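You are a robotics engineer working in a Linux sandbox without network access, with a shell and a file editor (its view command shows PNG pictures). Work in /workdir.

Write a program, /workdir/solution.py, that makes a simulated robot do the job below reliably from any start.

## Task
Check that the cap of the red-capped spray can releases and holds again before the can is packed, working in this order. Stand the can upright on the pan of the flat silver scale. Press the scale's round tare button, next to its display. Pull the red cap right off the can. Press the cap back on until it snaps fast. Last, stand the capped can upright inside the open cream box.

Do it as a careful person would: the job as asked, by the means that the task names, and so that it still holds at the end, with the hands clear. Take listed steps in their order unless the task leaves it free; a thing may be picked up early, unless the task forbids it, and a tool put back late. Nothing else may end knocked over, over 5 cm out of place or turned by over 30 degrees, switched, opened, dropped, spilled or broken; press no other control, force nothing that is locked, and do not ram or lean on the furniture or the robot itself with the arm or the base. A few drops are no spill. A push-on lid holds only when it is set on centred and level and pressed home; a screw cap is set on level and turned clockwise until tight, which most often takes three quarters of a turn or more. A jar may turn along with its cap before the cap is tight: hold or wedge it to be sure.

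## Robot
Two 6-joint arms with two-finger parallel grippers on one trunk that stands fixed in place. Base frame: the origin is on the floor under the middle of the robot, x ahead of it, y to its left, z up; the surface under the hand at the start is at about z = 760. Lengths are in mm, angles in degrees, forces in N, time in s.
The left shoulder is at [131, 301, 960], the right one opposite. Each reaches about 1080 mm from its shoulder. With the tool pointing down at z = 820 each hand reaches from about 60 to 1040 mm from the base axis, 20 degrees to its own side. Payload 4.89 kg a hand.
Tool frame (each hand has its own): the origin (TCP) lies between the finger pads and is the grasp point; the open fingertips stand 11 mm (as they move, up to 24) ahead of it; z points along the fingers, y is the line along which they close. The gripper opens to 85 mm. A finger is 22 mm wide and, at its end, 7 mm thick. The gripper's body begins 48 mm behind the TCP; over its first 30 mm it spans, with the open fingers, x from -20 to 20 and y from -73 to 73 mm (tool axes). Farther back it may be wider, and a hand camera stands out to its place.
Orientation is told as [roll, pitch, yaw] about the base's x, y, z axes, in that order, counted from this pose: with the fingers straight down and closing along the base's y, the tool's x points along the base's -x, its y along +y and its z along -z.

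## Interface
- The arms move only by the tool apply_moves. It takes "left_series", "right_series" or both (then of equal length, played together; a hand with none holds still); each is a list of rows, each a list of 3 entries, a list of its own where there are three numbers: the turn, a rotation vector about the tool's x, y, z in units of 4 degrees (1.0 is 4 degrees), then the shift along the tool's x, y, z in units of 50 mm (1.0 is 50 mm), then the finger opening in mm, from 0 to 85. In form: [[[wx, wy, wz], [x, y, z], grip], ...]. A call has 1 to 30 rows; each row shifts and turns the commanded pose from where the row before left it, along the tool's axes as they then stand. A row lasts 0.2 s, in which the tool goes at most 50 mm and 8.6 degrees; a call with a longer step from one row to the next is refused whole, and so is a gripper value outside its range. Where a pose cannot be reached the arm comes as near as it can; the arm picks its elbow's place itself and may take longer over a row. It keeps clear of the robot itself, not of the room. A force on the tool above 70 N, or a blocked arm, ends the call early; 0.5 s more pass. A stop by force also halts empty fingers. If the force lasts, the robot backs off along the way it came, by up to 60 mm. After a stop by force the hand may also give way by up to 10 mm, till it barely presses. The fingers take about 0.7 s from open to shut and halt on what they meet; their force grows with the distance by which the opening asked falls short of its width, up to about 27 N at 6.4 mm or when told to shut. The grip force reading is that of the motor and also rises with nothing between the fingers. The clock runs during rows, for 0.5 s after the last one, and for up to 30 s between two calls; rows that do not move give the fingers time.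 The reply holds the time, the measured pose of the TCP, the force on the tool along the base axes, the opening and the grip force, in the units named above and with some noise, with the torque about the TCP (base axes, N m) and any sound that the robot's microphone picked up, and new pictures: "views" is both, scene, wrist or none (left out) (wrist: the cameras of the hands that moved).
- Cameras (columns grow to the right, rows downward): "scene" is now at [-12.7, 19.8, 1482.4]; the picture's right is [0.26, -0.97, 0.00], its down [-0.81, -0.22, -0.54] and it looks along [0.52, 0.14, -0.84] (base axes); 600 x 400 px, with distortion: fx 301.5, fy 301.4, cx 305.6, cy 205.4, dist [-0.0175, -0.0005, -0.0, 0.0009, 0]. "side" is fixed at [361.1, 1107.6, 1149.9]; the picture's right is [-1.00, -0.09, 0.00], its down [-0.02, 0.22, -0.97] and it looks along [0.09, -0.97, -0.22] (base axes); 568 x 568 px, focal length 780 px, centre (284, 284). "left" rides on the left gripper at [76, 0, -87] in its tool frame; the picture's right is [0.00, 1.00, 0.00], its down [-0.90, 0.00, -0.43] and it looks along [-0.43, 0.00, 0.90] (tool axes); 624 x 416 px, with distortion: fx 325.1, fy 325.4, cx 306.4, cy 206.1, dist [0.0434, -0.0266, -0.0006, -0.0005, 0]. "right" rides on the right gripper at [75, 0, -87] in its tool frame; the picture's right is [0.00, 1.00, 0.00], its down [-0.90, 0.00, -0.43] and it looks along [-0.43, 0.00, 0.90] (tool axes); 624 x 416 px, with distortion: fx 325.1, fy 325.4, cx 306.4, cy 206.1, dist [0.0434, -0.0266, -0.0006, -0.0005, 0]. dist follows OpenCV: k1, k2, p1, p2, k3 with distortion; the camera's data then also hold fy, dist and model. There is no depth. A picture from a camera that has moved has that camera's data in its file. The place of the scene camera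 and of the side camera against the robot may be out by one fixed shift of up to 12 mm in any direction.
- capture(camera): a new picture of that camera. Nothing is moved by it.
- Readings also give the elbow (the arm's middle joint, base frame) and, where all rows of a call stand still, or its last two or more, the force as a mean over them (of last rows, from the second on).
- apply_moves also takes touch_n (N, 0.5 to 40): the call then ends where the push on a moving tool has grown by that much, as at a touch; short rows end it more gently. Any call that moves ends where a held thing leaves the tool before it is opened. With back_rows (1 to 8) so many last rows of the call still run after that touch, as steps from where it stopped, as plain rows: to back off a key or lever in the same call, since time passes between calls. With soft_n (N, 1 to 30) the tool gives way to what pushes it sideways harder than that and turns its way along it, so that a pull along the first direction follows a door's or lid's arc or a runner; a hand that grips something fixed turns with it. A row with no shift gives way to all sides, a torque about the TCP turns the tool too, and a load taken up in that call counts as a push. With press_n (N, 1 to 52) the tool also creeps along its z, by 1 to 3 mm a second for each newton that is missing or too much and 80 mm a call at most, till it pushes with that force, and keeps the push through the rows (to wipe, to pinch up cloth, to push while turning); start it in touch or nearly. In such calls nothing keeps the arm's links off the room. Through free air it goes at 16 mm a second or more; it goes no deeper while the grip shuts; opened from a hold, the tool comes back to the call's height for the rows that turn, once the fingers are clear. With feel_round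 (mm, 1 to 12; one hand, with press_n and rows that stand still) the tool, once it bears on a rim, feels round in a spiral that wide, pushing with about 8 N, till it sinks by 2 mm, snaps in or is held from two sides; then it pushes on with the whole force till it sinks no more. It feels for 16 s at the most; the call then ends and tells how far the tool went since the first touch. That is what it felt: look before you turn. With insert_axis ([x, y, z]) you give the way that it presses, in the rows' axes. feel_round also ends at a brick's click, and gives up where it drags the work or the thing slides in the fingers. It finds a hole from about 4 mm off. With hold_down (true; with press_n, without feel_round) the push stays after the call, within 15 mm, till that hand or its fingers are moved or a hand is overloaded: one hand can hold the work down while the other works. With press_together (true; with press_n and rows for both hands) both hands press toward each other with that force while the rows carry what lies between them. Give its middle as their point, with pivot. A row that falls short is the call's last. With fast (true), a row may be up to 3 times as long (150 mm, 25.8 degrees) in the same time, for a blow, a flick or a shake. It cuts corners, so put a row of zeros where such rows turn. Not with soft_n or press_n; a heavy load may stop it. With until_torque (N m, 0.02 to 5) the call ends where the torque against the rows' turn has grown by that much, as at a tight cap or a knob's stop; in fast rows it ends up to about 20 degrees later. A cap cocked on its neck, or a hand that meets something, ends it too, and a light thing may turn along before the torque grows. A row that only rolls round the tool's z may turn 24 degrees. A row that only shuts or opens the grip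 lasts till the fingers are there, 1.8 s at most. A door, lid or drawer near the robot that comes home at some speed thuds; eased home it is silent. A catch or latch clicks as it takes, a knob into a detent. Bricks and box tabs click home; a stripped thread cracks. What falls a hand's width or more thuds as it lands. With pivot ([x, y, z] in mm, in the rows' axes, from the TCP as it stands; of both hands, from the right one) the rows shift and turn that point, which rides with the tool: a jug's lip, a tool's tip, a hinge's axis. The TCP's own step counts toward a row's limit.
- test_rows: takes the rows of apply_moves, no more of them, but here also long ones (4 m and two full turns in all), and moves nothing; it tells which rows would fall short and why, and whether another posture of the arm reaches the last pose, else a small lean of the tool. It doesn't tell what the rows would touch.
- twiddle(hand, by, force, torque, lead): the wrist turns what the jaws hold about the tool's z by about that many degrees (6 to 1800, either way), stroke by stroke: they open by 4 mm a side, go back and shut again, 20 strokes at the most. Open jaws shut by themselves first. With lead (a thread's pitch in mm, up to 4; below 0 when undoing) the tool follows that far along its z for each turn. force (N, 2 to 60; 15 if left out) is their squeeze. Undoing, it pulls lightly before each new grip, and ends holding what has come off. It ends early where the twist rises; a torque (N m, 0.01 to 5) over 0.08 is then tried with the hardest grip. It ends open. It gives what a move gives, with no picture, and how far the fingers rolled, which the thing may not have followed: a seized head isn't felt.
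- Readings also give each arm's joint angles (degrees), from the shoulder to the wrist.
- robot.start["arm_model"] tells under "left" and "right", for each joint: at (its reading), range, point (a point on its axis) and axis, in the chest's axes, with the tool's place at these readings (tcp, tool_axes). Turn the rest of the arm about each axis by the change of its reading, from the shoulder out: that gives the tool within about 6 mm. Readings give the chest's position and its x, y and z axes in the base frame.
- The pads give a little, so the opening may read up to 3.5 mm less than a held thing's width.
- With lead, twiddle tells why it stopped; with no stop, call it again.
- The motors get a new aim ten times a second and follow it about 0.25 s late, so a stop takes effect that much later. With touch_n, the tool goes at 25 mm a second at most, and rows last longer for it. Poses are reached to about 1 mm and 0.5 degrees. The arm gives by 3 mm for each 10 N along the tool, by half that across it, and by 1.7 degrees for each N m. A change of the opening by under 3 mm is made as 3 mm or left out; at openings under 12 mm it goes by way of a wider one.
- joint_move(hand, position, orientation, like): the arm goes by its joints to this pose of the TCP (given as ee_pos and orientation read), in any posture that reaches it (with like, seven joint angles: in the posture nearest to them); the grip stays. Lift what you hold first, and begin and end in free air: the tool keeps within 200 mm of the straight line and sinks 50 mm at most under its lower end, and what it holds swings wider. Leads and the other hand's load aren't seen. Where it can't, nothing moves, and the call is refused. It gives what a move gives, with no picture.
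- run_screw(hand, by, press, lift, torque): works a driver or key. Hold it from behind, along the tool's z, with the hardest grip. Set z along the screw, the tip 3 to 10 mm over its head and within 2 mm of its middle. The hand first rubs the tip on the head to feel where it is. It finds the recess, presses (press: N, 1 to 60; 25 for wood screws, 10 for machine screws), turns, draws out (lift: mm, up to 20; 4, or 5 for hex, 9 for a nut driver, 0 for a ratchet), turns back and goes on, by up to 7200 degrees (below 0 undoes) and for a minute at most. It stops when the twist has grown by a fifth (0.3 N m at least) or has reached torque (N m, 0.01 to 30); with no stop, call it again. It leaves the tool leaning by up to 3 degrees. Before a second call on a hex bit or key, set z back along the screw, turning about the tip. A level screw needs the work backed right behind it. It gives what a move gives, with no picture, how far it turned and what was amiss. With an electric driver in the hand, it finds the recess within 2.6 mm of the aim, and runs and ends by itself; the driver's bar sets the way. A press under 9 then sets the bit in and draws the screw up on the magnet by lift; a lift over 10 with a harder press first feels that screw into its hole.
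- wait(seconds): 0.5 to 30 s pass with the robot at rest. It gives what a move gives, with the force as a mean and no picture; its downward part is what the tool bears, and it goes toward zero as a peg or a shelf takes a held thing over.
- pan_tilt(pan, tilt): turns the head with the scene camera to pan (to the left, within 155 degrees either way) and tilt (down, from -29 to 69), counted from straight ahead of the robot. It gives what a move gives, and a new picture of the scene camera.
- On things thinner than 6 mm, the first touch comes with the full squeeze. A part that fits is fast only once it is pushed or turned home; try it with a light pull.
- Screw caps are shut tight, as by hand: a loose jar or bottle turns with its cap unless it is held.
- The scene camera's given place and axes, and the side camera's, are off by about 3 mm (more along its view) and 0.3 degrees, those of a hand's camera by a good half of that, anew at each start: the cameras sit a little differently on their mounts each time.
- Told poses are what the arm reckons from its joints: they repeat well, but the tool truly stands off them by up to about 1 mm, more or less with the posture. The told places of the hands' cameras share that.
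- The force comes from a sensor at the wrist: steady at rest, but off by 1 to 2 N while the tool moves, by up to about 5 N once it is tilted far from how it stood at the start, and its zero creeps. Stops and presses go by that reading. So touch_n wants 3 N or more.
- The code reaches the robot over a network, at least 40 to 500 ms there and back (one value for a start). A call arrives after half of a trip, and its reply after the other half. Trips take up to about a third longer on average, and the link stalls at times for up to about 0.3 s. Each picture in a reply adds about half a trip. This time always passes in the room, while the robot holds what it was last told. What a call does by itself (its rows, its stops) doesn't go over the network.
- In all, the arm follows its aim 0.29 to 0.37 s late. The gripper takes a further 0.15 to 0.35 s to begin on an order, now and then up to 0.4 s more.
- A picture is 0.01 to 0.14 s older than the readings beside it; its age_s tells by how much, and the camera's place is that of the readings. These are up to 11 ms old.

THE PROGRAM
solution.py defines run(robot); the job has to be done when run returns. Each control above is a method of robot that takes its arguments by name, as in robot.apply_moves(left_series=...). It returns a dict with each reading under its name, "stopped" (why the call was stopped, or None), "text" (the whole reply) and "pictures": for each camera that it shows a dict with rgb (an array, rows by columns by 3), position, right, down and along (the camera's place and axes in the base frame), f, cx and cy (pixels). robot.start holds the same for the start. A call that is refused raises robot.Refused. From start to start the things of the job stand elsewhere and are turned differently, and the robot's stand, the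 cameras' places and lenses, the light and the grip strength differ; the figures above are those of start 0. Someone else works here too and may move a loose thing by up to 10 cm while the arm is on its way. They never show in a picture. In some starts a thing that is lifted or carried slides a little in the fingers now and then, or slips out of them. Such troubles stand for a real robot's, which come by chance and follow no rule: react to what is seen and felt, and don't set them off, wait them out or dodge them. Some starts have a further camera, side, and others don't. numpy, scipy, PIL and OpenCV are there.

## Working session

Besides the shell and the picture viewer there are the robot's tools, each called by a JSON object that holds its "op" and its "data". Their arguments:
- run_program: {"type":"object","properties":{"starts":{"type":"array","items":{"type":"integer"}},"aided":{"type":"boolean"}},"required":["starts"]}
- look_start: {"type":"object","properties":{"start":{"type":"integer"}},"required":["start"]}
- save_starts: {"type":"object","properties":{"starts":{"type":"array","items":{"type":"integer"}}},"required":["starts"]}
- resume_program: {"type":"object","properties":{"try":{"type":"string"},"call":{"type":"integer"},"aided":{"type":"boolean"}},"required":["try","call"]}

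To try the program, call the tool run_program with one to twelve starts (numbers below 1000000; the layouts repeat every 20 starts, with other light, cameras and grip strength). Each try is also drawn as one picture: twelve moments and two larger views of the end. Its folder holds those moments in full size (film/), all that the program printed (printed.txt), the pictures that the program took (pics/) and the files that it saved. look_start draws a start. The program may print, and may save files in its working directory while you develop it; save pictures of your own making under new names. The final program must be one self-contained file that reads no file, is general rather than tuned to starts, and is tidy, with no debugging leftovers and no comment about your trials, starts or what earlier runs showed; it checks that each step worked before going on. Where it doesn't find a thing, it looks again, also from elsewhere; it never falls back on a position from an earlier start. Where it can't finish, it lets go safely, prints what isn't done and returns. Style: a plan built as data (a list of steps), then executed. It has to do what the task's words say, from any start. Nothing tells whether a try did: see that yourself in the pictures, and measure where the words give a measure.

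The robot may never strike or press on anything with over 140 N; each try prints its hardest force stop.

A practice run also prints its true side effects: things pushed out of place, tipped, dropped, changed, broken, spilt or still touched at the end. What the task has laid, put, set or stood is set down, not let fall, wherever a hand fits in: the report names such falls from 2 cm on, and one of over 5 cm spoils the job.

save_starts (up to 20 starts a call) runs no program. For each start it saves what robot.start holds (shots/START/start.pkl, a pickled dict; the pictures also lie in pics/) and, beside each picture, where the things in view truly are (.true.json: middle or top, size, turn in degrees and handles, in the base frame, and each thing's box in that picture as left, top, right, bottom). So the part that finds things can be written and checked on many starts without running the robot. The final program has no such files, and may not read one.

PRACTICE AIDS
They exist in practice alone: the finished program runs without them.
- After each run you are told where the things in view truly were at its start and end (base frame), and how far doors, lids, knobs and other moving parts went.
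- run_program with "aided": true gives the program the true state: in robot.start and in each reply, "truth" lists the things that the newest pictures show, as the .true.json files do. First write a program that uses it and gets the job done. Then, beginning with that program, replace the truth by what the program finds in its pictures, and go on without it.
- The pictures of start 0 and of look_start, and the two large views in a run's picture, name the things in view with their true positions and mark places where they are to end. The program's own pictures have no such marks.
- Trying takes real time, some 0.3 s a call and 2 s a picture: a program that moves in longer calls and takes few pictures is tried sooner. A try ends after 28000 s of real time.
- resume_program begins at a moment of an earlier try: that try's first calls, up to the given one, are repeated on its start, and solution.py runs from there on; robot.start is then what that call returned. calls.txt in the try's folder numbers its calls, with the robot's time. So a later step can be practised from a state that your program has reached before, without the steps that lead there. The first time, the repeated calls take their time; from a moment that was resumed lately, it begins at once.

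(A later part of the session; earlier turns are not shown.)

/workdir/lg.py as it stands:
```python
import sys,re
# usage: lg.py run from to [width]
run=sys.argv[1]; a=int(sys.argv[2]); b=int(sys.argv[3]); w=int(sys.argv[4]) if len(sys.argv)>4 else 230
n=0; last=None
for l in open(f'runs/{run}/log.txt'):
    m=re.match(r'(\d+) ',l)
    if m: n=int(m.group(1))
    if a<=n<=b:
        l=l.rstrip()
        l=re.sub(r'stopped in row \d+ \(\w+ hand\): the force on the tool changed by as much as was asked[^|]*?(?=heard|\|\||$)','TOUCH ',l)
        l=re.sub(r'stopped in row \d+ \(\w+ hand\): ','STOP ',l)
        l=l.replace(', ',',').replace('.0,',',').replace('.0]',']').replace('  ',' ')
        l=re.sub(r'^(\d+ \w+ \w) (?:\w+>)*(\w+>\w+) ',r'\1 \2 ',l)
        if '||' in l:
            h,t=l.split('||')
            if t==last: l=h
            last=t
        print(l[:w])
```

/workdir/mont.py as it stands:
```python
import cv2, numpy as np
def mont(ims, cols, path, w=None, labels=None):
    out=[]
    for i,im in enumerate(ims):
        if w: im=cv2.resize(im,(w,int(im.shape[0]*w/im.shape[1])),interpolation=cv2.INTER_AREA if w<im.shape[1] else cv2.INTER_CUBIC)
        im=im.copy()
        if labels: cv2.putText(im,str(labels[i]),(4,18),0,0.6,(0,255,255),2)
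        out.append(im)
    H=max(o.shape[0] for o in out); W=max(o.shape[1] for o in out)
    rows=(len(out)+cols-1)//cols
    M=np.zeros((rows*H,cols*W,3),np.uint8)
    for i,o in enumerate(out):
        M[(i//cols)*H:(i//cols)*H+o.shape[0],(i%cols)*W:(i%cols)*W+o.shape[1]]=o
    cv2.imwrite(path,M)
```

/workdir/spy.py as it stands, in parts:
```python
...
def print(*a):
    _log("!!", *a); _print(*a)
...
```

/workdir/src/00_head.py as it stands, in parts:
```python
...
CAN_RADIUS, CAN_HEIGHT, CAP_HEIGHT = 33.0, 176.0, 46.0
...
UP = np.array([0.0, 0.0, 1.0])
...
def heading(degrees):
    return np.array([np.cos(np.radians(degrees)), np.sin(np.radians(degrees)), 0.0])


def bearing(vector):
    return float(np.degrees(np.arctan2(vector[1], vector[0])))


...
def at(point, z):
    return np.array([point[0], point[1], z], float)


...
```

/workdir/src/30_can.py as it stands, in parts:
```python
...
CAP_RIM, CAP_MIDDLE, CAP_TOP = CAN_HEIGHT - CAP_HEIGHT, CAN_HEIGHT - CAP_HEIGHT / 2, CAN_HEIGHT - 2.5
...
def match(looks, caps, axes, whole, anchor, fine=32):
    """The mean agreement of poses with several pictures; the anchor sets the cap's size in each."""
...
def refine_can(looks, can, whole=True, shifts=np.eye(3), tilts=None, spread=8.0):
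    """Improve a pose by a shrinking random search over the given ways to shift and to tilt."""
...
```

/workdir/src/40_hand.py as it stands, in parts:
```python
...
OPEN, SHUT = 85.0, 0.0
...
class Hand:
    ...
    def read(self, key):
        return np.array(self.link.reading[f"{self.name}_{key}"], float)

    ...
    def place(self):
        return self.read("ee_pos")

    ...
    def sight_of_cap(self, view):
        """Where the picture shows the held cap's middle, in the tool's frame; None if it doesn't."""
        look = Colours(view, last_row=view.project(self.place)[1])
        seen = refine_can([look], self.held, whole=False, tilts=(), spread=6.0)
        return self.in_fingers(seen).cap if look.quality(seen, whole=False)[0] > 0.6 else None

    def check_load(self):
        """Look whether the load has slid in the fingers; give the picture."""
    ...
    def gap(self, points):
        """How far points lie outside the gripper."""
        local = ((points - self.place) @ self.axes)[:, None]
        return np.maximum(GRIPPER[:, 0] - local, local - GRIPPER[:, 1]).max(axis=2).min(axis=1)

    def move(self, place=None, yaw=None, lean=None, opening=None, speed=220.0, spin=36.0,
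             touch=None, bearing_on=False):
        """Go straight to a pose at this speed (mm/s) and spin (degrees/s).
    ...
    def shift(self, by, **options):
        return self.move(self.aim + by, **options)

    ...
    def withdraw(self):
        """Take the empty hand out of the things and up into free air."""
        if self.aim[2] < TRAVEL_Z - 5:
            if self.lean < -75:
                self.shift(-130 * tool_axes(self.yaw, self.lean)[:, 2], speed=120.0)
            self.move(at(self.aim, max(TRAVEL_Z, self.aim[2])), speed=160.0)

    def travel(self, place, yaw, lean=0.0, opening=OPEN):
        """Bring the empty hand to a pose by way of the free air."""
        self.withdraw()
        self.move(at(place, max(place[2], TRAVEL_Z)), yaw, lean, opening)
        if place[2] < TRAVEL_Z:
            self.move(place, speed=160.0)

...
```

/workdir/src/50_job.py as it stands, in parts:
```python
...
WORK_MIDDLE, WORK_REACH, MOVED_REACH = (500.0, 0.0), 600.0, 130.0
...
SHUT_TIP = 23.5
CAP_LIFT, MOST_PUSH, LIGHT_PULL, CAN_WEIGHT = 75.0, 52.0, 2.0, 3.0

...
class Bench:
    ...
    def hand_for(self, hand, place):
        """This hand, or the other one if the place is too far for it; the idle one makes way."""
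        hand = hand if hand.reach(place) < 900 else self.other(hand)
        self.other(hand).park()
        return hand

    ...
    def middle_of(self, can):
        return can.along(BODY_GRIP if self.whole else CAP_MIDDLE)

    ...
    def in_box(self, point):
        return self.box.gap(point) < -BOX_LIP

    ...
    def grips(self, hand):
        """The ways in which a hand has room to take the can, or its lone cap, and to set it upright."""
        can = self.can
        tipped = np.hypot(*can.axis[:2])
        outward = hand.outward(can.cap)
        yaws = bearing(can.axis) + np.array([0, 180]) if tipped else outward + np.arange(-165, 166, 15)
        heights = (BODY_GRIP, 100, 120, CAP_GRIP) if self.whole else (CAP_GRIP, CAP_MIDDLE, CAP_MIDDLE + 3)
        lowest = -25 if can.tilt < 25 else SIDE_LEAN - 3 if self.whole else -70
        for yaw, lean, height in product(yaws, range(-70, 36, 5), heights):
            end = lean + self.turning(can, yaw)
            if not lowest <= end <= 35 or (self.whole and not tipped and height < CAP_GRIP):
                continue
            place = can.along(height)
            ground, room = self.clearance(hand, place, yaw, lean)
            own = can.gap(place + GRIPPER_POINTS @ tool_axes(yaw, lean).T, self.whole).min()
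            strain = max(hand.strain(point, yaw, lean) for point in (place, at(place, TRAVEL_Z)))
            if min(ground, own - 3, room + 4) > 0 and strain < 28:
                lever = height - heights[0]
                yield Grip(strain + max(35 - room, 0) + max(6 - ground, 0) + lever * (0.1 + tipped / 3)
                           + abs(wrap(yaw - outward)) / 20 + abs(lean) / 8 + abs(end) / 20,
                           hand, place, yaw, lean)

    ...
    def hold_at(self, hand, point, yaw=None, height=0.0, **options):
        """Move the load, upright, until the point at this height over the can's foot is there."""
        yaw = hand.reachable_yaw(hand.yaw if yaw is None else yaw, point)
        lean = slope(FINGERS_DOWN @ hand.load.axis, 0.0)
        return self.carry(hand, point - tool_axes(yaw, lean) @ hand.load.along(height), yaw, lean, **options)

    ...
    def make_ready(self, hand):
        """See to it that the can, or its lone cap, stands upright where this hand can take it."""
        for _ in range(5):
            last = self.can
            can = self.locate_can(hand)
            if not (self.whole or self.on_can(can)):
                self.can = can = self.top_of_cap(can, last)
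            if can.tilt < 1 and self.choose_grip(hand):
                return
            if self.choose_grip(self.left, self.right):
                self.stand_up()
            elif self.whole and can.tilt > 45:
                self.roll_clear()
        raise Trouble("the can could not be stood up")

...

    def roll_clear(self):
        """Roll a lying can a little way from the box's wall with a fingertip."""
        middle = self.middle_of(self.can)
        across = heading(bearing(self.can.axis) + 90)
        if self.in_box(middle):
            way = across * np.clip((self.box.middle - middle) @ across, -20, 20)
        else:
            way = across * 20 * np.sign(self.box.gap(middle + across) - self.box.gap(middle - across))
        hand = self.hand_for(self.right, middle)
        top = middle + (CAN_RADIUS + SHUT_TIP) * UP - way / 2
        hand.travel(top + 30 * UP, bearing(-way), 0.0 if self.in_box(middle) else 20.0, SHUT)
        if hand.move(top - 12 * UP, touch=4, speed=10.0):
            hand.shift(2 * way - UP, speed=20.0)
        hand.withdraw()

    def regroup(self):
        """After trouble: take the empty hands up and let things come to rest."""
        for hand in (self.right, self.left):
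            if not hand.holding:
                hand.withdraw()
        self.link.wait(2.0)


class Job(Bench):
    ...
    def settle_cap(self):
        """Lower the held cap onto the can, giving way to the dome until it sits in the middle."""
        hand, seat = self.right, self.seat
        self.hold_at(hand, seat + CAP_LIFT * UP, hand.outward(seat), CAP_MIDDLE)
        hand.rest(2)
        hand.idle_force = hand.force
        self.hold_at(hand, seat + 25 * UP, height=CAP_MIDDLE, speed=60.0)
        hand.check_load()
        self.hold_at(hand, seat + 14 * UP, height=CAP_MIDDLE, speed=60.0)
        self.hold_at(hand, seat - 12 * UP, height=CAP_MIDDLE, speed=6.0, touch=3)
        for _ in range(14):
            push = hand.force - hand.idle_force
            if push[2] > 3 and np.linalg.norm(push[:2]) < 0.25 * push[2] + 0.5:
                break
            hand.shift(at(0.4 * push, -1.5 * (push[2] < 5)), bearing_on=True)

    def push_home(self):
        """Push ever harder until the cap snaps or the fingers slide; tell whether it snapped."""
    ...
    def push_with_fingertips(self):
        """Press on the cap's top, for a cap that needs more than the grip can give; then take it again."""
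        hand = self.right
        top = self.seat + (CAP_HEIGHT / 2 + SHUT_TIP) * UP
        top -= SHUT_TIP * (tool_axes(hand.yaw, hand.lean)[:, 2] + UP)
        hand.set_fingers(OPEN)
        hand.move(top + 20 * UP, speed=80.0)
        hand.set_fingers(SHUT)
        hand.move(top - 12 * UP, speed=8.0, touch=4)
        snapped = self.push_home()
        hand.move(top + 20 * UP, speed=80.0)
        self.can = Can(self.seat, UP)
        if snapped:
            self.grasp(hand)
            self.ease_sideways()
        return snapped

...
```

```bash
cd /workdir && cat pics.py; python3 pics.py 014_start2 3 520 59 121 123 133; grep -n "g 5[0-9]\.\|g 6[0-3]\." runs/009_start12/log.txt | head -3 | cut -c1-250; python3 lg.py 009_start12 52 66 200
```

```text
import glob,json,re,os,sys
import numpy as np, cv2
from mont import mont
def load(f):
    p=json.load(open(f[:-4]+'.json')); p['rgb']=cv2.imread(f)[:,:,::-1].copy(); return p
def pictures(run):
    """call number -> dict(file, line, truth)"""
    fs=[f for f in sorted(glob.glob(f'runs/{run}/pics/*.png')) if not os.path.basename(f).startswith('000_')]
    out={}; k=0
    for l in open(f'runs/{run}/log.txt'):
        m=re.match(r'(\d+) (\w+) (\w) (\S+)',l)
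        if m and (m.group(2) in('capt','pan_') or 'picture' in m.group(4)) and k<len(fs):
            d=dict(file=fs[k],line=l,where=m.group(4)); k+=1
            t=re.search(r'\|\| can (\[.*?\]) (\S+) lid (\[.*?\]) (\S+) box (\[.*?\]) (\S+)',l)
            if t: d.update(can=np.array(eval(t.group(1))),can_tilt=eval(t.group(2)),lid=np.array(eval(t.group(3))),lid_tilt=eval(t.group(4)),box=eval(t.group(5)))
            out[int(m.group(1))]=d
    return out
if __name__=='__main__':
    P=pictures(sys.argv[1]); cols=int(sys.argv[2]); w=int(sys.argv[3]); ns=[int(x) for x in sys.argv[4:]]
    mont([cv2.imread(P[n]['file']) for n in ns],cols,'v/m.png',w=w,labels=ns)
80:58 appl r pull_cap t114 [515.3, 219.0, 1002.2] [0.1, -0.4, 54.8] F [-0.6, -0.5, -0.6] g 59.8 23.1  || can [515.0, 219.0, 859.0] 0 lid [515.0, 219.0, 1004.0] 0 box [469.0, -421.0] -41.0
82:59 appl r regroup>withdraw t115 [515.4, 219.4, 1029.6] [0.1, -0.4, 54.8] F [-0.5, -0.2, -0.7] g 59.8 22.6  || can [515.0, 219.0, 859.0] 0 lid [515.0, 219.0, 1032.0] 0 box [469.0, -421.0] -41.0
83:60 wait r regroup t118 [515.5, 219.5, 1029.8] [0.1, -0.4, 54.8] F [-0.6, -0.2, -0.5] g 59.8 23.0  || can [515.0, 219.0, 859.0] 0 lid [515.0, 219.0, 1032.0] 0 box [469.0, -421.0] -41.0
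52 appl r hold_cap>rest t104 [515.3,219.7,927.2] [0.2,-0.2,54.8] F [-0.3,-0.3,0.4] g 85.3 0.1 || can [515,219,859] 0 lid [515,219,931] 0 box [469,-421] -41.0
53 appl r set_fingers>rest t106 [515.4,219.6,927.5] [0.1,-0.2,54.8] F [-0.9,0,0.8] g 65.2 26.1 
54 appl r picture>rest t107 [515.5,219.6,927.5] [0.1,-0.2,54.8] F [-0.6,-0.7,1.1] g 65.2 26.3 
   = refine_can Can[514.3,218.2,934.4] ax[0,-0,1] [[0.97,0]]
55 appl r pull_cap t108 [515.2,219.5,928.2] [0,-0.2,54.8] F [-0.1,-0.1,-6.1] g 65.2 26.4 || can [515,219,859] 0 lid [515,219,932] 0 box [469,-421] -41.0
56 appl r pull_cap t110 [515.2,219.7,929.9] [0,-0.2,54.7] F [0.7,0.1,-13.7] g 65.2 26.4 || can [515,219,861] 0 lid [515,219,933] 0 box [469,-421] -41.0
57 appl r pull_cap t111 [515.2,220,937.6] [0.1,-0.2,54.8] F [-0.1,-0.4,-0.6] g 65.2 26.7 heard: pop || can [515,219,859] 0 lid [515,219,941] 0 box [469,-421] -41.0
58 appl r pull_cap t114 [515.3,219,1002.2] [0.1,-0.4,54.8] F [-0.6,-0.5,-0.6] g 59.8 23.1 || can [515,219,859] 0 lid [515,219,1004] 0 box [469,-421] -41.0
!! pull the cap off: the right hand lost what it held
59 appl r regroup>withdraw t115 [515.4,219.4,1029.6] [0.1,-0.4,54.8] F [-0.5,-0.2,-0.7] g 59.8 22.6 || can [515,219,859] 0 lid [515,219,1032] 0 box [469,-421] -41.0
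60 wait r regroup t118 [515.5,219.5,1029.8] [0.1,-0.4,54.8] F [-0.6,-0.2,-0.5] g 59.8 23.0 
61 appl r hold_cap>travel t119 [514.2,219.7,1030.1] [-0.4,-0.5,54.3] F [-0.6,-0.2,-0.4] g 85.0 0.0 heard: thud || can [515,219,859] 0 lid [535,212,931] 29 box [469,-421] -41.0
62 appl r hold_cap>travel t120 [515,219.7,1003.8] [0.2,-0.7,54.7] F [0,-0.8,0] g 85.0 0.1 
63 appl r picture>rest t121 [514.8,219.9,1003.3] [0.2,-0.6,54.7] F [-0.1,-0.7,0.1] g 85.0 0.1 
   = refine_can xy Can[531.5,212.7,931.1] ax[-0,0,1] [[0.78,0.3]]
!! pull the cap off: the can is not where it was seen
64 appl r regroup>withdraw t122 [515,220,1030.3] [0.2,-0.6,54.7] F [-0.4,-0.2,0] g 85.0 0.0 
65 wait r regroup t125 [515.1,220,1030.3] [0.2,-0.6,54.7] F [-0.4,-0.4,0.2] g 85.0 0.0 
66 appl r hold_cap>travel t126 [515.1,220.1,1030.5] [-0.3,-0.7,54.7] F [-0.4,-0.5,-0.8] g 85.0 0.1 Traceback (most recent call last):
  File "/workdir/pics.py", line 20, in <module>
    mont([cv2.imread(P[n]['file']) for n in ns],cols,'v/m.png',w=w,labels=ns)
                     ~^^^
KeyError: 59
```

View /workdir/v/m.png

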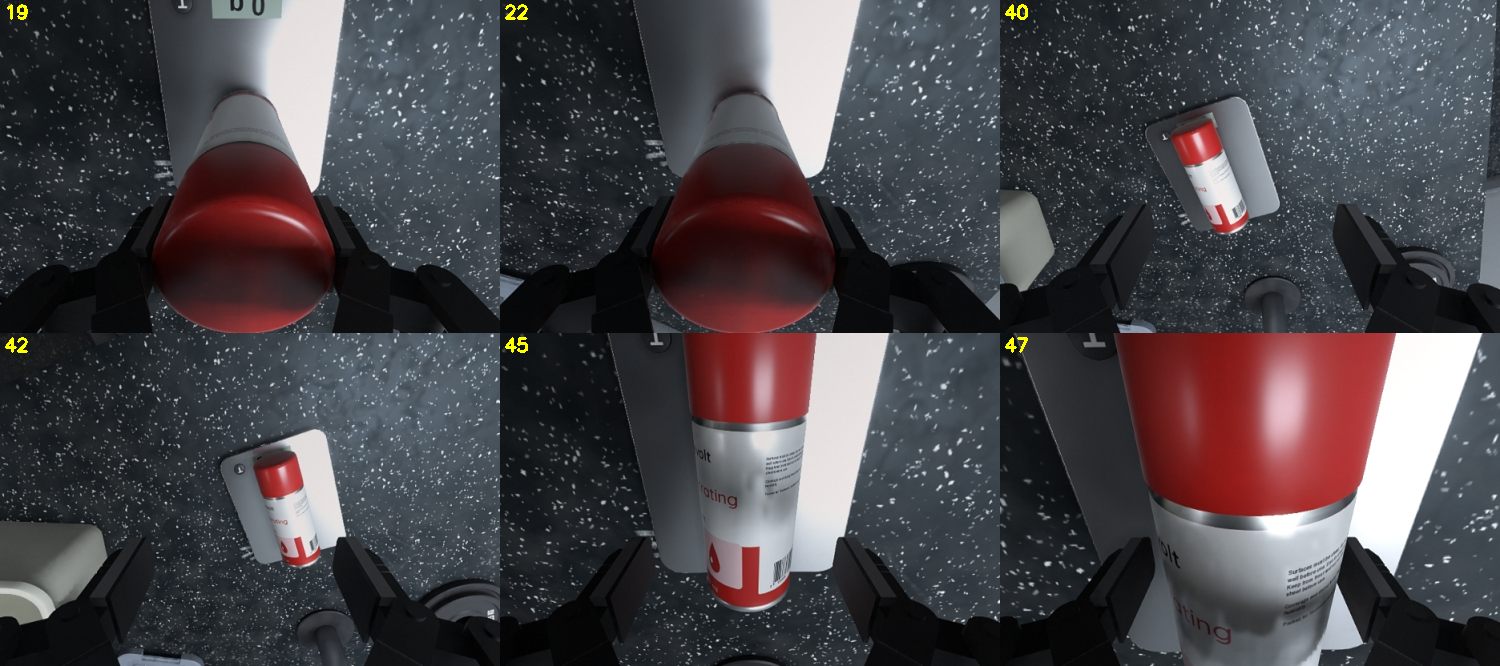

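```bash
cd /workdir && grep -n "take>picture" runs/014_start2/log.txt | cut -c1-60 | head -5; python3 pics.py 014_start2 2 620 58 121 123 133 2>&1 | tail -1; grep "^5[5-9] " runs/014_start2/log.txt | cut -c1-70
```

```text
26:18 appl l stand_on_pan>fetch>grasp>take>picture t36 [426.
71:52 appl l pull_cap>take_cap>hold_body>take>picture t114 [
82:60 appl r pull_cap>take_cap>grasp>take>picture t132 [517.
117:89 appl l press_cap>pull_cap>take_cap>make_ready>stand_u
147:115 appl l press_cap>pull_cap>take_cap>hold_body>take>pi
55 appl r pull_cap>take_cap>grasp>travel t121 [517.0, 268.3, 1002.9] [
56 appl r pull_cap>take_cap>grasp>confirm_can>picture t122 [517.0, 268
57 appl r pull_cap>take_cap>grasp t126 [517.3, 268.1, 927.7] [0.0, 0.0
58 appl r pull_cap>take_cap>grasp>confirm_can>picture t128 [517.3, 268
59 appl r pull_cap>take_cap>grasp>take>set_fingers t130 [517.5, 267.7,
```

```bash
cd /workdir && python3 pics.py 014_start2 2 620 60 121 123 133 2>&1 | tail -1
```

```text
(no output)
```

View /workdir/v/m.png

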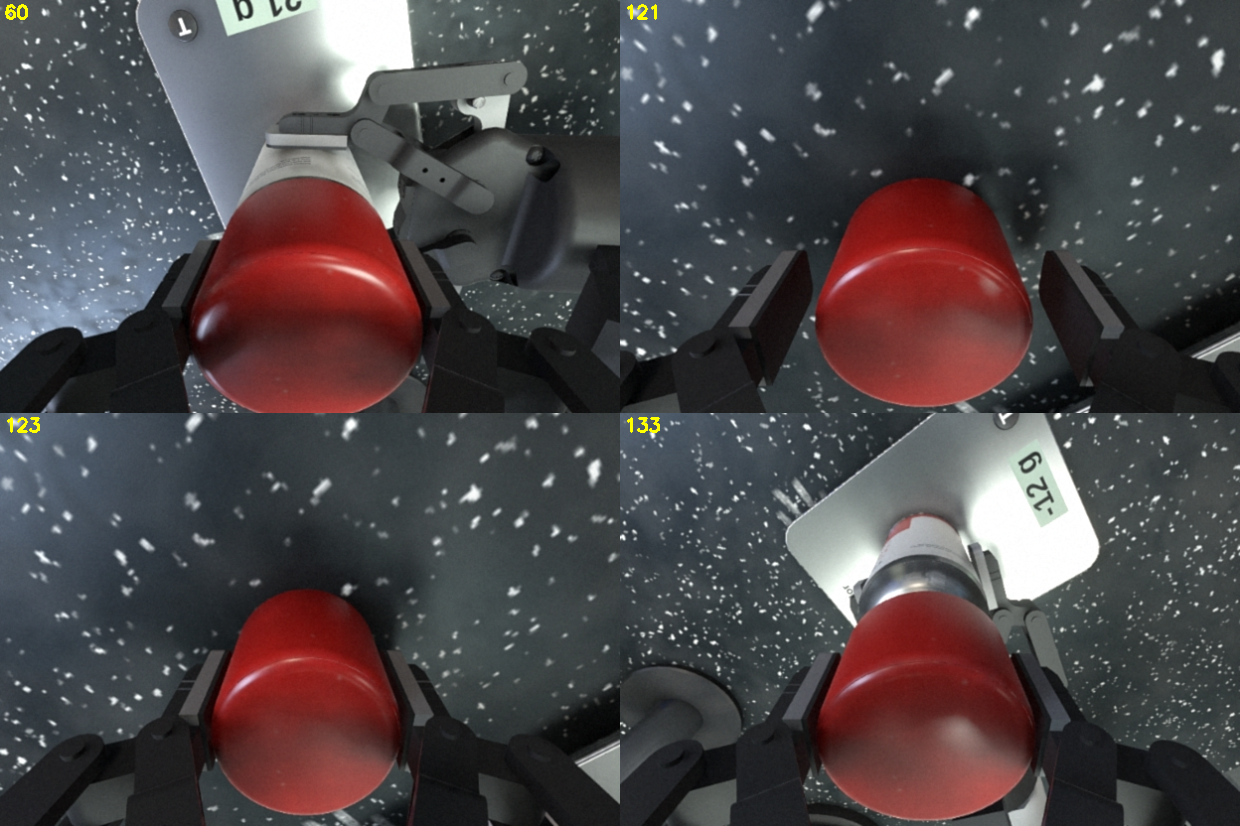

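```bash
cd /workdir && python3 ev.py 00 010 011 | cut -c1-330 | grep -i "slid\|lost"; ls runs
```

```text
002_start7
003_start0
003_start1
003_start2
003_start3
003_start4
003_start5
004_start1
004_start7
005_start1
005_start7
006_start1
006_start5
006_start7
006_start8
007_start5
008_start1
009_start10
009_start11
009_start12
009_start13
009_start6
009_start9
010_start12
010_start14
010_start15
010_start16
010_start17
010_start18
010_start19
011_start10
012_start2
012_start3
012_start4
013_start3
014_start2
014_start3
014_start4Traceback (most recent call last):
  File "/workdir/ev.py", line 24, in <module>
    print(d[5:], 'calls',n, 'OK' if any('Done' in l for l in L if l.startswith('!!')) else 'FAIL', 'boxes',boxes-{'[0]'} if len(boxes-{'[0]'})>1 else '', '; '.join(out)[:600])
                         ^
NameError: name 'n' is not defined. Did you mean: 'np'?
```

```bash
cd /workdir && python3 - <<'EOF'
import re,numpy as np,glob
from scipy.spatial.transform import Rotation as R
for d in ['004_start1','005_start1','006_start1','008_start1','006_start5','007_start5','010_start12']:
    try: L=open(f'runs/{d}/log.txt').read().splitlines()
    except Exception as e: print(d,'no log'); continue
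    print('==',d); last={}
    for l in L:
        m=re.match(r'(\d+) \w+ (\w) (\S+) t\S+ (\[.*?\]) (\[.*?\]) F (\[.*?\]) g (\S+) (\S+)',l)
        t=re.search(r'\|\| can (\[.*?\]) (\S+) lid (\[.*?\]) (\S+)',l)
        if not(m and t): continue
        h=m.group(2); g=float(m.group(7)); p=np.array(eval(m.group(4))); A=R.from_euler('xyz',eval(m.group(5)),degrees=True).as_matrix()@np.diag([-1,1,-1])
        if not 45<g<70:
            if h in last and 'set_fingers' not in m.group(3): print(m.group(1),h,m.group(3),'LOST',t.groups())
            last.pop(h,None); continue
        rel=(np.array(eval(t.group(3)))-p)@A
        if h in last and np.linalg.norm(rel-last[h])>3 and not(h=='l' and abs(eval(m.group(5))[1])>70 and 'stand' not in m.group(3)): print(m.group(1),h,m.group(3),np.round(last[h]),'->',np.round(rel),'tilt',t.group(2),t.group(4),'z',p[2],'g',g)
        last[h]=rel
EOF
```

```text
== 004_start1
== 005_start1
65 r press_cap [-3.  0. -2.] -> [-1. -0. -9.] tilt 0 0 z 923.4 g 65.5
97 r pack>hold_at [-4. -0. -3.] -> [-0. -0. 21.] tilt 1 1 z 951.9 g 65.5
== 006_start1
67 r press_cap [ 1.  0. -4.] -> [ 1.  0. -8.] tilt 0 0 z 924.1 g 65.5
79 r press_cap>cap_bears_can [ 2. -0. -2.] -> [ 2. -0.  8.] tilt 1 1 z 938.8 g 65.5
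119 r press_cap [ 2. -0. -3.] -> [ 1. -0. -6.] tilt 0 0 z 925.8 g 65.5
== 008_start1
98 r pack>hold_at LOST ('[542.0, 163.0, 847.0]', '19', '[553.0, 143.0, 915.0]', '19')
== 006_start5
== 007_start5
19 l stand_on_pan>hold_at [72. -0. -2.] -> [67.  1. -0.] tilt 3 3 z 885.0 g 65.2
== 010_start12
16 l stand_on_pan>pick [-2.  0. -3.] -> [ 5.  0. 37.] tilt 2 2 z 952.9 g 64.1
87 r press_cap [ 2.  0. -2.] -> [ 2.  0. -6.] tilt 0 0 z 925.4 g 65.2
```

```bash
cd /workdir && python3 - <<'EOF'
p='src/40_hand.py'; s=open(p).read()
s=s.replace('''        seen = refine_can([look], self.held, whole=False, tilts=(), spread=6.0)
''','''        seen = refine_can([look], self.held, whole=False, shifts=UP[None], tilts=(), spread=15.0)
''')
open(p,'w').write(s)
p='src/50_job.py'; s=open(p).read()
s=s.replace("CAP_LIFT, MOST_PUSH, LIGHT_PULL, CAN_WEIGHT = 75.0,","CAP_LIFT, MOST_PUSH, LIGHT_PULL, CAN_WEIGHT = 110.0,")
s=s.replace('''        tipped = np.hypot(*can.axis[:2])
''','''        tipped = np.hypot(*can.axis[:2]) * (3 < can.tilt < 177)
''')
s=s.replace('''            elif self.whole and can.tilt > 45:
                self.roll_clear()
''','''            else:
                self.nudge()
''')
old=s[s.index("    def roll_clear(self):"):s.index("    def regroup(self):")]
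new='''    def nudge(self):
        """Draw a fallen can or cap toward the open with a fingertip, to make room for the fingers."""
        can, middle = self.can, self.middle_of(self.can)
        if self.box.gap(middle) > 120:
            way = at(WORK_MIDDLE, 0) - middle
        else:
            way = (self.box.middle - middle) * (1 if self.in_box(middle) else -1)
        top = can.cap + CAP_HEIGHT / 2 * can.axis * np.sign(can.axis[2])
        if 70 < can.tilt < 110:
            across = heading(bearing(can.axis) + 90)
            way, top = across * (way @ across), middle + CAN_RADIUS * UP
        hand = self.hand_for(self.right, middle)
        hand.travel(top + (SHUT_TIP + 30) * UP, bearing(-way), 0.0 if self.in_box(middle) else 20.0, SHUT)
        if hand.move(top + (SHUT_TIP - 12) * UP, touch=4, speed=10.0):
            hand.shift(35 * heading(bearing(way)) - UP, speed=20.0, touch=25)
        hand.withdraw()

'''
s=s.replace(old,new)
s=s.replace('''        self.hold_at(hand, seat + 25 * UP, height=CAP_MIDDLE, speed=60.0)
        hand.check_load()
        self.hold_at(hand, seat + 14 * UP, height=CAP_MIDDLE, speed=60.0)
        self.hold_at(hand, seat - 12 * UP, height=CAP_MIDDLE, speed=6.0, touch=3)
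''','''        self.hold_at(hand, seat + 45 * UP, height=CAP_MIDDLE, speed=60.0)
        hand.check_load()
        if not self.hold_at(hand, seat + 14 * UP, height=CAP_MIDDLE, touch=3):
            self.hold_at(hand, seat - 12 * UP, height=CAP_MIDDLE, speed=6.0, touch=3)
''')
s=s.replace('''        snapped = self.push_home()
        hand.move(top''','''        snapped = hand.place[2] < top[2] + 9 and self.push_home()
        hand.move(top''')
open(p,'w').write(s)
EOF
./build.sh final; cat t_held.py | head -40; python3 lg.py 014_start3 150 209 200 | grep -v "test\|park" | cut -c1-190
```

```text
1421 solution.py
from dev import *
from pics import pictures, load
def fit(p,tcp,ax,guess,whole):
    v=View(p); look=Colours(v,v.project(tcp)[1])
    c=refine_can([look],guess,whole,tilts=np.cross(ax[:,1],guess.axis),spread=5.0)
    return c,look
def report(tag,p,tcp,ori,lid,axis,whole,off=0):
    ax=turn('xyz',ori)@FINGERS_DOWN
    guess=Can(np.array(tcp)+3*UP,UP)
    c,look=fit(p,tcp,ax,guess,whole)
    d=(c.cap-lid)@ax
    t=np.degrees(np.arctan2(c.axis@ax[:,0],-c.axis@ax[:,2])-np.arctan2(axis@ax[:,0],-axis@ax[:,2]))
    print('%-14s d %5.1f %5.1f %5.1f  tilt %5.1f  q %.2f %.2f'%(tag,*d,t,*look.quality(c,whole)))
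for s in (0,2,3,4):
    for tag,pics,T,r in log(f'003_start{s}'):
        for h in pics:
            if h in('left','right') and 60<r.get(h+'_finger_gap',0)<70 and tag in('lift','carry','shut','off','over box'):
                c=np.array(T['penetrating oil can']['centre']); l=np.array(T['lid']['centre']); 
                whole=tag not in('shut','off')
                u=(l-c)/np.linalg.norm(l-c) if whole else UP
                report(f'{s} {h[0]} {tag}',pics[h],r[h+'_ee_pos'],r[h+'_orientation'],l,u,whole)
for run,ns in (('005_start7',[(16,1),(18,1),(58,0),(62,0),(92,0),(141,0),(144,0)]),('005_start1',[(16,1),(18,1),(54,0),(59,0),(99,1),(102,1)])):
    P=pictures(run); L={int(l.split()[0]):l for l in open(f'runs/{run}/log.txt') if l[0].isdigit()}
    import re
    for n,w in ns:
        h=L[n].split()[2]; k=n-1
        while L[k].split()[2]!=h or 'None None' in L[k]: k-=1
        v=[eval(x) for x in re.findall(r'\[[^\]]*\]',L[k])[:2]]
        d=P[n]; u=(d['lid']-d['can'])/np.linalg.norm(d['lid']-d['can']) if w else UP
        report(f'{run[-1]} {n} lt{d["lid_tilt"]}',load(d['file']),v[0],v[1],d['lid'],u,bool(w))
150 appl r look_at>picture t283 [387,-292,1195.6] [0.1,-0.3,21.3] F [-0.2,-0.3,0.3] g 85.1 0.0 || can [517,320,859] 0 lid [517,320,931] 0 box [467,-251] -21.0
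   = find_box Flat(469.1,-251.4,159.6 s0.98)
152 appl r look_at>travel t288 [432.2,292.1,1079.4] [0,0.1,58.1] F [-0.7,-0.4,-0.1] g 85.1 0.1 
153 appl r look_at>picture t290 [431.2,292.2,1078.5] [0,0.1,58.1] F [-0.2,-0.3,0.3] g 85.1 0.0 
154 appl r look_at>travel t292 [531.3,230,1081] [0.1,0.1,58.1] F [-0.3,0.1,0.2] g 85.1 0.1 
155 appl r look_at>picture t293 [531.4,230,1081] [0,0.1,58.1] F [-0.4,0,0.2] g 85.1 0.1 
   = find_can Can[517.7,318.6,932.6] ax[-0.02,-0.02,1] [[0.9,0.75],[0.95,0.71]]
   = refine_can xy Can[519,320.5,931] ax[0,0,1] [[0.84,0.73],[0.91,0.71]]
158 appl r grasp>travel t298 [518.4,320.7,1028.9] [-0.1,-10,58.5] F [0.1,-0.3,0.4] g 85.1 0.0 
159 appl r grasp>travel t299 [519.3,320,1003.3] [-0.1,-10,58.5] F [0.1,0.5,0.7] g 85.1 0.0 
160 appl r confirm_can>picture t300 [519.2,320.2,1003.3] [-0.1,-10,58.5] F [0.1,0.5,0.9] g 85.1 0.1 
   = refine_can xy Can[518.5,319.8,931] ax[0,0,1] [[0.87,0.7]]
161 appl r fetch>grasp t304 [518.8,320.7,927.7] [-0.1,-10,58] F [0,0.1,0.6] g 85.1 0.0 
162 appl r confirm_can>picture t305 [518.8,320.7,927.8] [-0.1,-10,58] F [-0.2,0.3,1] g 85.1 0.1 
   = refine_can xy Can[519,319.7,931] ax[0,0,1] [[0.8,0.7]]
163 appl r take>set_fingers t308 [518.7,320.7,928.1] [-0.1,-10,58] F [-0.3,0.3,0.8] g 65.7 43.6 || can [518,320,859] 0 lid [518,320,931] 0 box [467,-251] -21.0
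164 appl r take>picture t309 [518.7,320.7,928.1] [-0.1,-10,58] F [-0.4,0.2,0.6] g 65.7 43.5 
   = refine_can Can[517.8,316.6,934.3] ax[-0,0,1] [[0.98,0]]
165 appl r fetch>lift t311 [519.4,320.5,978.4] [-0.1,-10,58] F [-0.2,0.3,-3.3] g 65.7 43.3 || can [519,320,909] 0 lid [519,319,981] 0 box [467,-251] -21.0
166 appl r check_load>picture t312 [519.4,320.5,978.2] [-0.1,-10,58] F [-0.3,0.2,-3.5] g 65.7 44.1 || can [519,320,908] 0 lid [519,319,980] 0 box [467,-251] -21.0
   = refine_can Can[518.6,316.5,984.2] ax[-0,0,1] [[0.97,0]]
167 appl r lift_into_box>hold_at t318 [489.3,-38.2,976.2] [0.5,-9.9,58.4] F [-0.2,1.1,-2.7] g 65.7 43.3 || can [488,-39,906] 1 lid [489,-39,979] 1 box [467,-251] -21.0
168 appl r check_load>picture t319 [489.2,-38.2,976.2] [0.5,-9.9,58.4] F [0,1.2,-2.6] g 65.7 43.2 
   = refine_can Can[488,-42.5,983.5] ax[0.01,-0,1] [[0.97,0]]
169 appl r lift_into_box>hold_at t322 [487.4,-38.3,1137.3] [0,-10.1,58.4] F [-0.2,0.4,-2.9] g 65.7 43.1 || can [487,-39,1068] 1 lid [487,-39,1140] 1 box [467,-251] -21.0
170 appl r lift_into_box>hold_at t326 [468.2,-251,1137.4] [0,-10.1,69] F [-0.4,1,-2.7] g 65.7 43.4 || can [467,-252,1067] 1 lid [468,-252,1140] 1 box [467,-251] -21.0
171 appl r check_load>picture t327 [468.3,-250.9,1137.3] [0,-10.1,69.1] F [-0.4,0.9,-2.6] g 65.7 43.3 || can [468,-252,1067] 1 lid [468,-252,1139] 1 box [467,-251] -21.0
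   = refine_can Can[467.8,-255.6,1144.7] ax[-0,-0,1] [[0.97,0]]
   = find_box Flat(468.5,-250.6,159.6 s0.48)
!! FAULT box [446,-271,1137] 147 26
172 appl r lift_into_box>hold_at t331 [445.2,-271.1,1137.3] [0.1,-25.3,147.6] F [0.4,0.7,-2.8] g 65.7 43.6 || can [430,-262,1070] 15 lid [447,-272,1139] 15 box [467,-251] -21.0
173 appl r hold_at>set_fingers t333 [445.2,-271.2,1137.4] [0.1,-25.3,147.6] F [0.2,0.3,0.5] g 72.3 0.0 heard: thud || can [377,-238,847] 4 lid [372,-241,918] 4 box [463,-250] -22.0
174 appl r hold_at>set_fingers t334 [445.2,-271.2,1137.3] [0.1,-25.3,147.6] F [0.1,0.1,0.3] g 0.0 34.2 || can [384,-234,844] 0 lid [384,-234,916] 0 box [463,-250] -22.0
!! stand the can in the box: dropped on purpose
175 wait r regroup t337 [445.2,-271.2,1137.3] [0.1,-25.3,147.6] F [0,0.1,0.2] g 0.0 34.1 
177 appl r look_at>travel t341 [385.5,-286.3,1196.8] [-0.2,-0.1,22.3] F [0.1,-0.2,-0.4] g 85.1 0.1 
178 appl r look_at>picture t343 [385.8,-286.1,1196.8] [-0.1,-0.1,22.4] F [0.5,-0.1,-0.5] g 85.1 0.1 
   = find_box Flat(465.2,-250.7,158.6 s1.00)
180 appl r look_at>travel t345 [353.7,-228.7,1080.3] [0.1,0,23.3] F [0.4,-0.4,0.6] g 85.1 0.0 
181 appl r look_at>picture t346 [353.8,-228.9,1080.3] [0.2,-0.1,23.3] F [0.3,-0.3,0.7] g 85.1 0.0 
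182 appl r look_at>travel t347 [400.1,-339.3,1080.3] [0.3,0.1,23.3] F [0,-0.1,-0.4] g 85.1 0.1 
183 appl r look_at>picture t348 [400.1,-339,1080.3] [0.1,0.1,23.3] F [0.2,0,-0.2] g 85.1 0.1 
   = find_can Can[384.6,-235.5,918.8] ax[-0.01,-0.02,1] [[0.95,0.42],[0.95,0.43]]
   = refine_can xy Can[385.4,-234.6,916] ax[0,0,1] [[0.91,0.41],[0.91,0.4]]
186 appl r grasp>travel t354 [385.6,-234.6,1029.5] [-0.2,0,-0.5] F [0.4,-0.6,-0.1] g 85.1 0.0 
187 appl r grasp>travel t355 [385.5,-234.1,988.2] [-0.1,0.1,-0.5] F [0.2,-0.3,0] g 85.1 0.1 
188 appl r confirm_can>picture t356 [385.4,-234.2,988.3] [0,0.1,-0.5] F [0.2,-0.3,0.2] g 85.1 0.2 
   = refine_can xy Can[385.6,-235.1,916] ax[0,0,1] [[0.9,0.35]]
189 appl r fetch>grasp t360 [385.5,-234.4,912.5] [0,0.1,-0.5] F [-0.1,-0.5,0.3] g 85.1 0.1 
190 appl r confirm_can>picture t361 [385.4,-234.4,912.5] [0,0.1,0.1] F [0,-0.7,0.5] g 85.1 0.0 
   = refine_can xy Can[385,-235.2,916] ax[0,0,1] [[0.85,0.36]]
191 appl r take>set_fingers t364 [385.4,-234.1,912.7] [-0.1,0.1,0] F [0,0.1,0.5] g 65.7 43.7 
192 appl r take>picture t365 [385.4,-234.1,912.7] [-0.1,0.1,0] F [0.1,-0.2,0.5] g 65.7 43.7 
   = refine_can Can[383.1,-235.2,921.2] ax[-0,0,1] [[0.97,0]]
193 appl r fetch>lift t368 [385.5,-235,978.1] [0,0,-0.4] F [0.7,-0.4,-3.2] g 65.7 43.0 || can [385,-235,910] 0 lid [384,-235,982] 0 box [463,-250] -22.0
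194 appl r check_load>picture t369 [385.5,-235,977.9] [0,0,-0.4] F [0.6,-0.1,-3.4] g 65.7 43.5 || can [384,-235,909] 0 lid [384,-235,982] 0 box [463,-250] -22.0
   = refine_can Can[383.4,-236.7,986.1] ax[-0,0,1] [[0.97,0]]
195 appl r pack>hold_at t371 [465.4,-250.7,963] [0,0,-0.4] F [0,-0.2,-2.9] g 65.7 43.3 || can [464,-251,895] 0 lid [464,-251,967] 0 box [463,-250] -22.0
196 appl r set_down>hold_at t373 [465.1,-250.8,924.6] [0,0,-0.4] F [0.3,-0.6,-2.7] g 65.7 43.3 || can [464,-251,856] 0 lid [464,-251,928] 0 box [463,-250] -22.0
197 appl r set_down>hold_at t376 [465.2,-251,912.7] [0,0,-0.4] F [0,0,-2.2] g 65.7 44.1 TOUCH || can [464,-251,844] 0 lid [464,-251,916] 0 box [463,-250] -22.0
198 appl r check_load>picture t377 [465.2,-251,912.8] [0,0,-0.4] F [0,0,-2.7] g 65.7 43.3 
   = refine_can Can[462.9,-252.2,922] ax[-0,0,1] [[0.98,0]]
199 appl r set_down>set_fingers t378 [465.2,-251,912.8] [0,0,-0.4] F [-0.1,-0.1,0.3] g 85.1 0.0 
200 appl r set_down>withdraw t380 [465,-250.8,1030.4] [0,0,-0.5] F [0.1,-0.4,-0.2] g 85.1 0.0 
202 appl r look_at>travel t382 [370.5,-226.4,1080.3] [0.2,0.2,23] F [0.5,-0.2,-0.1] g 85.1 0.1 
203 appl r look_at>picture t383 [370.9,-226.4,1080.1] [0.3,0.3,22.9] F [0.3,-0.4,-0.1] g 85.1 0.2 
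204 appl r look_at>travel t384 [416.1,-336.8,1079.3] [0,-0.2,22.6] F [0.3,-0.1,-0.2] g 85.1 0.1 
205 appl r look_at>picture t386 [416.2,-336.6,1079.6] [0,-0.2,22.6] F [-0.1,-0.2,0] g 85.1 0.1 
   = find_can Can[464.8,-252,918.1] ax[-0.03,-0.02,1] [[0.95,0.49],[0.96,0.54]]
   = refine_can xy Can[466.9,-251.4,916] ax[0,0,1] [[0.9,0.45],[0.93,0.51]]
207 appl r look_at>travel t390 [380.9,-285.7,1196.8] [-0.1,-0.3,22.6] F [0.7,-0.6,-0.3] g 85.1 0.1 
208 appl r look_at>picture t391 [381.2,-285.8,1196.8] [0,-0.2,22.6] F [0.7,-0.7,-0.5] g 85.1 0.1 
   = find_box Flat(465.3,-250.6,158.6 s0.95)
!! Done: the capped can stands in the box.
```

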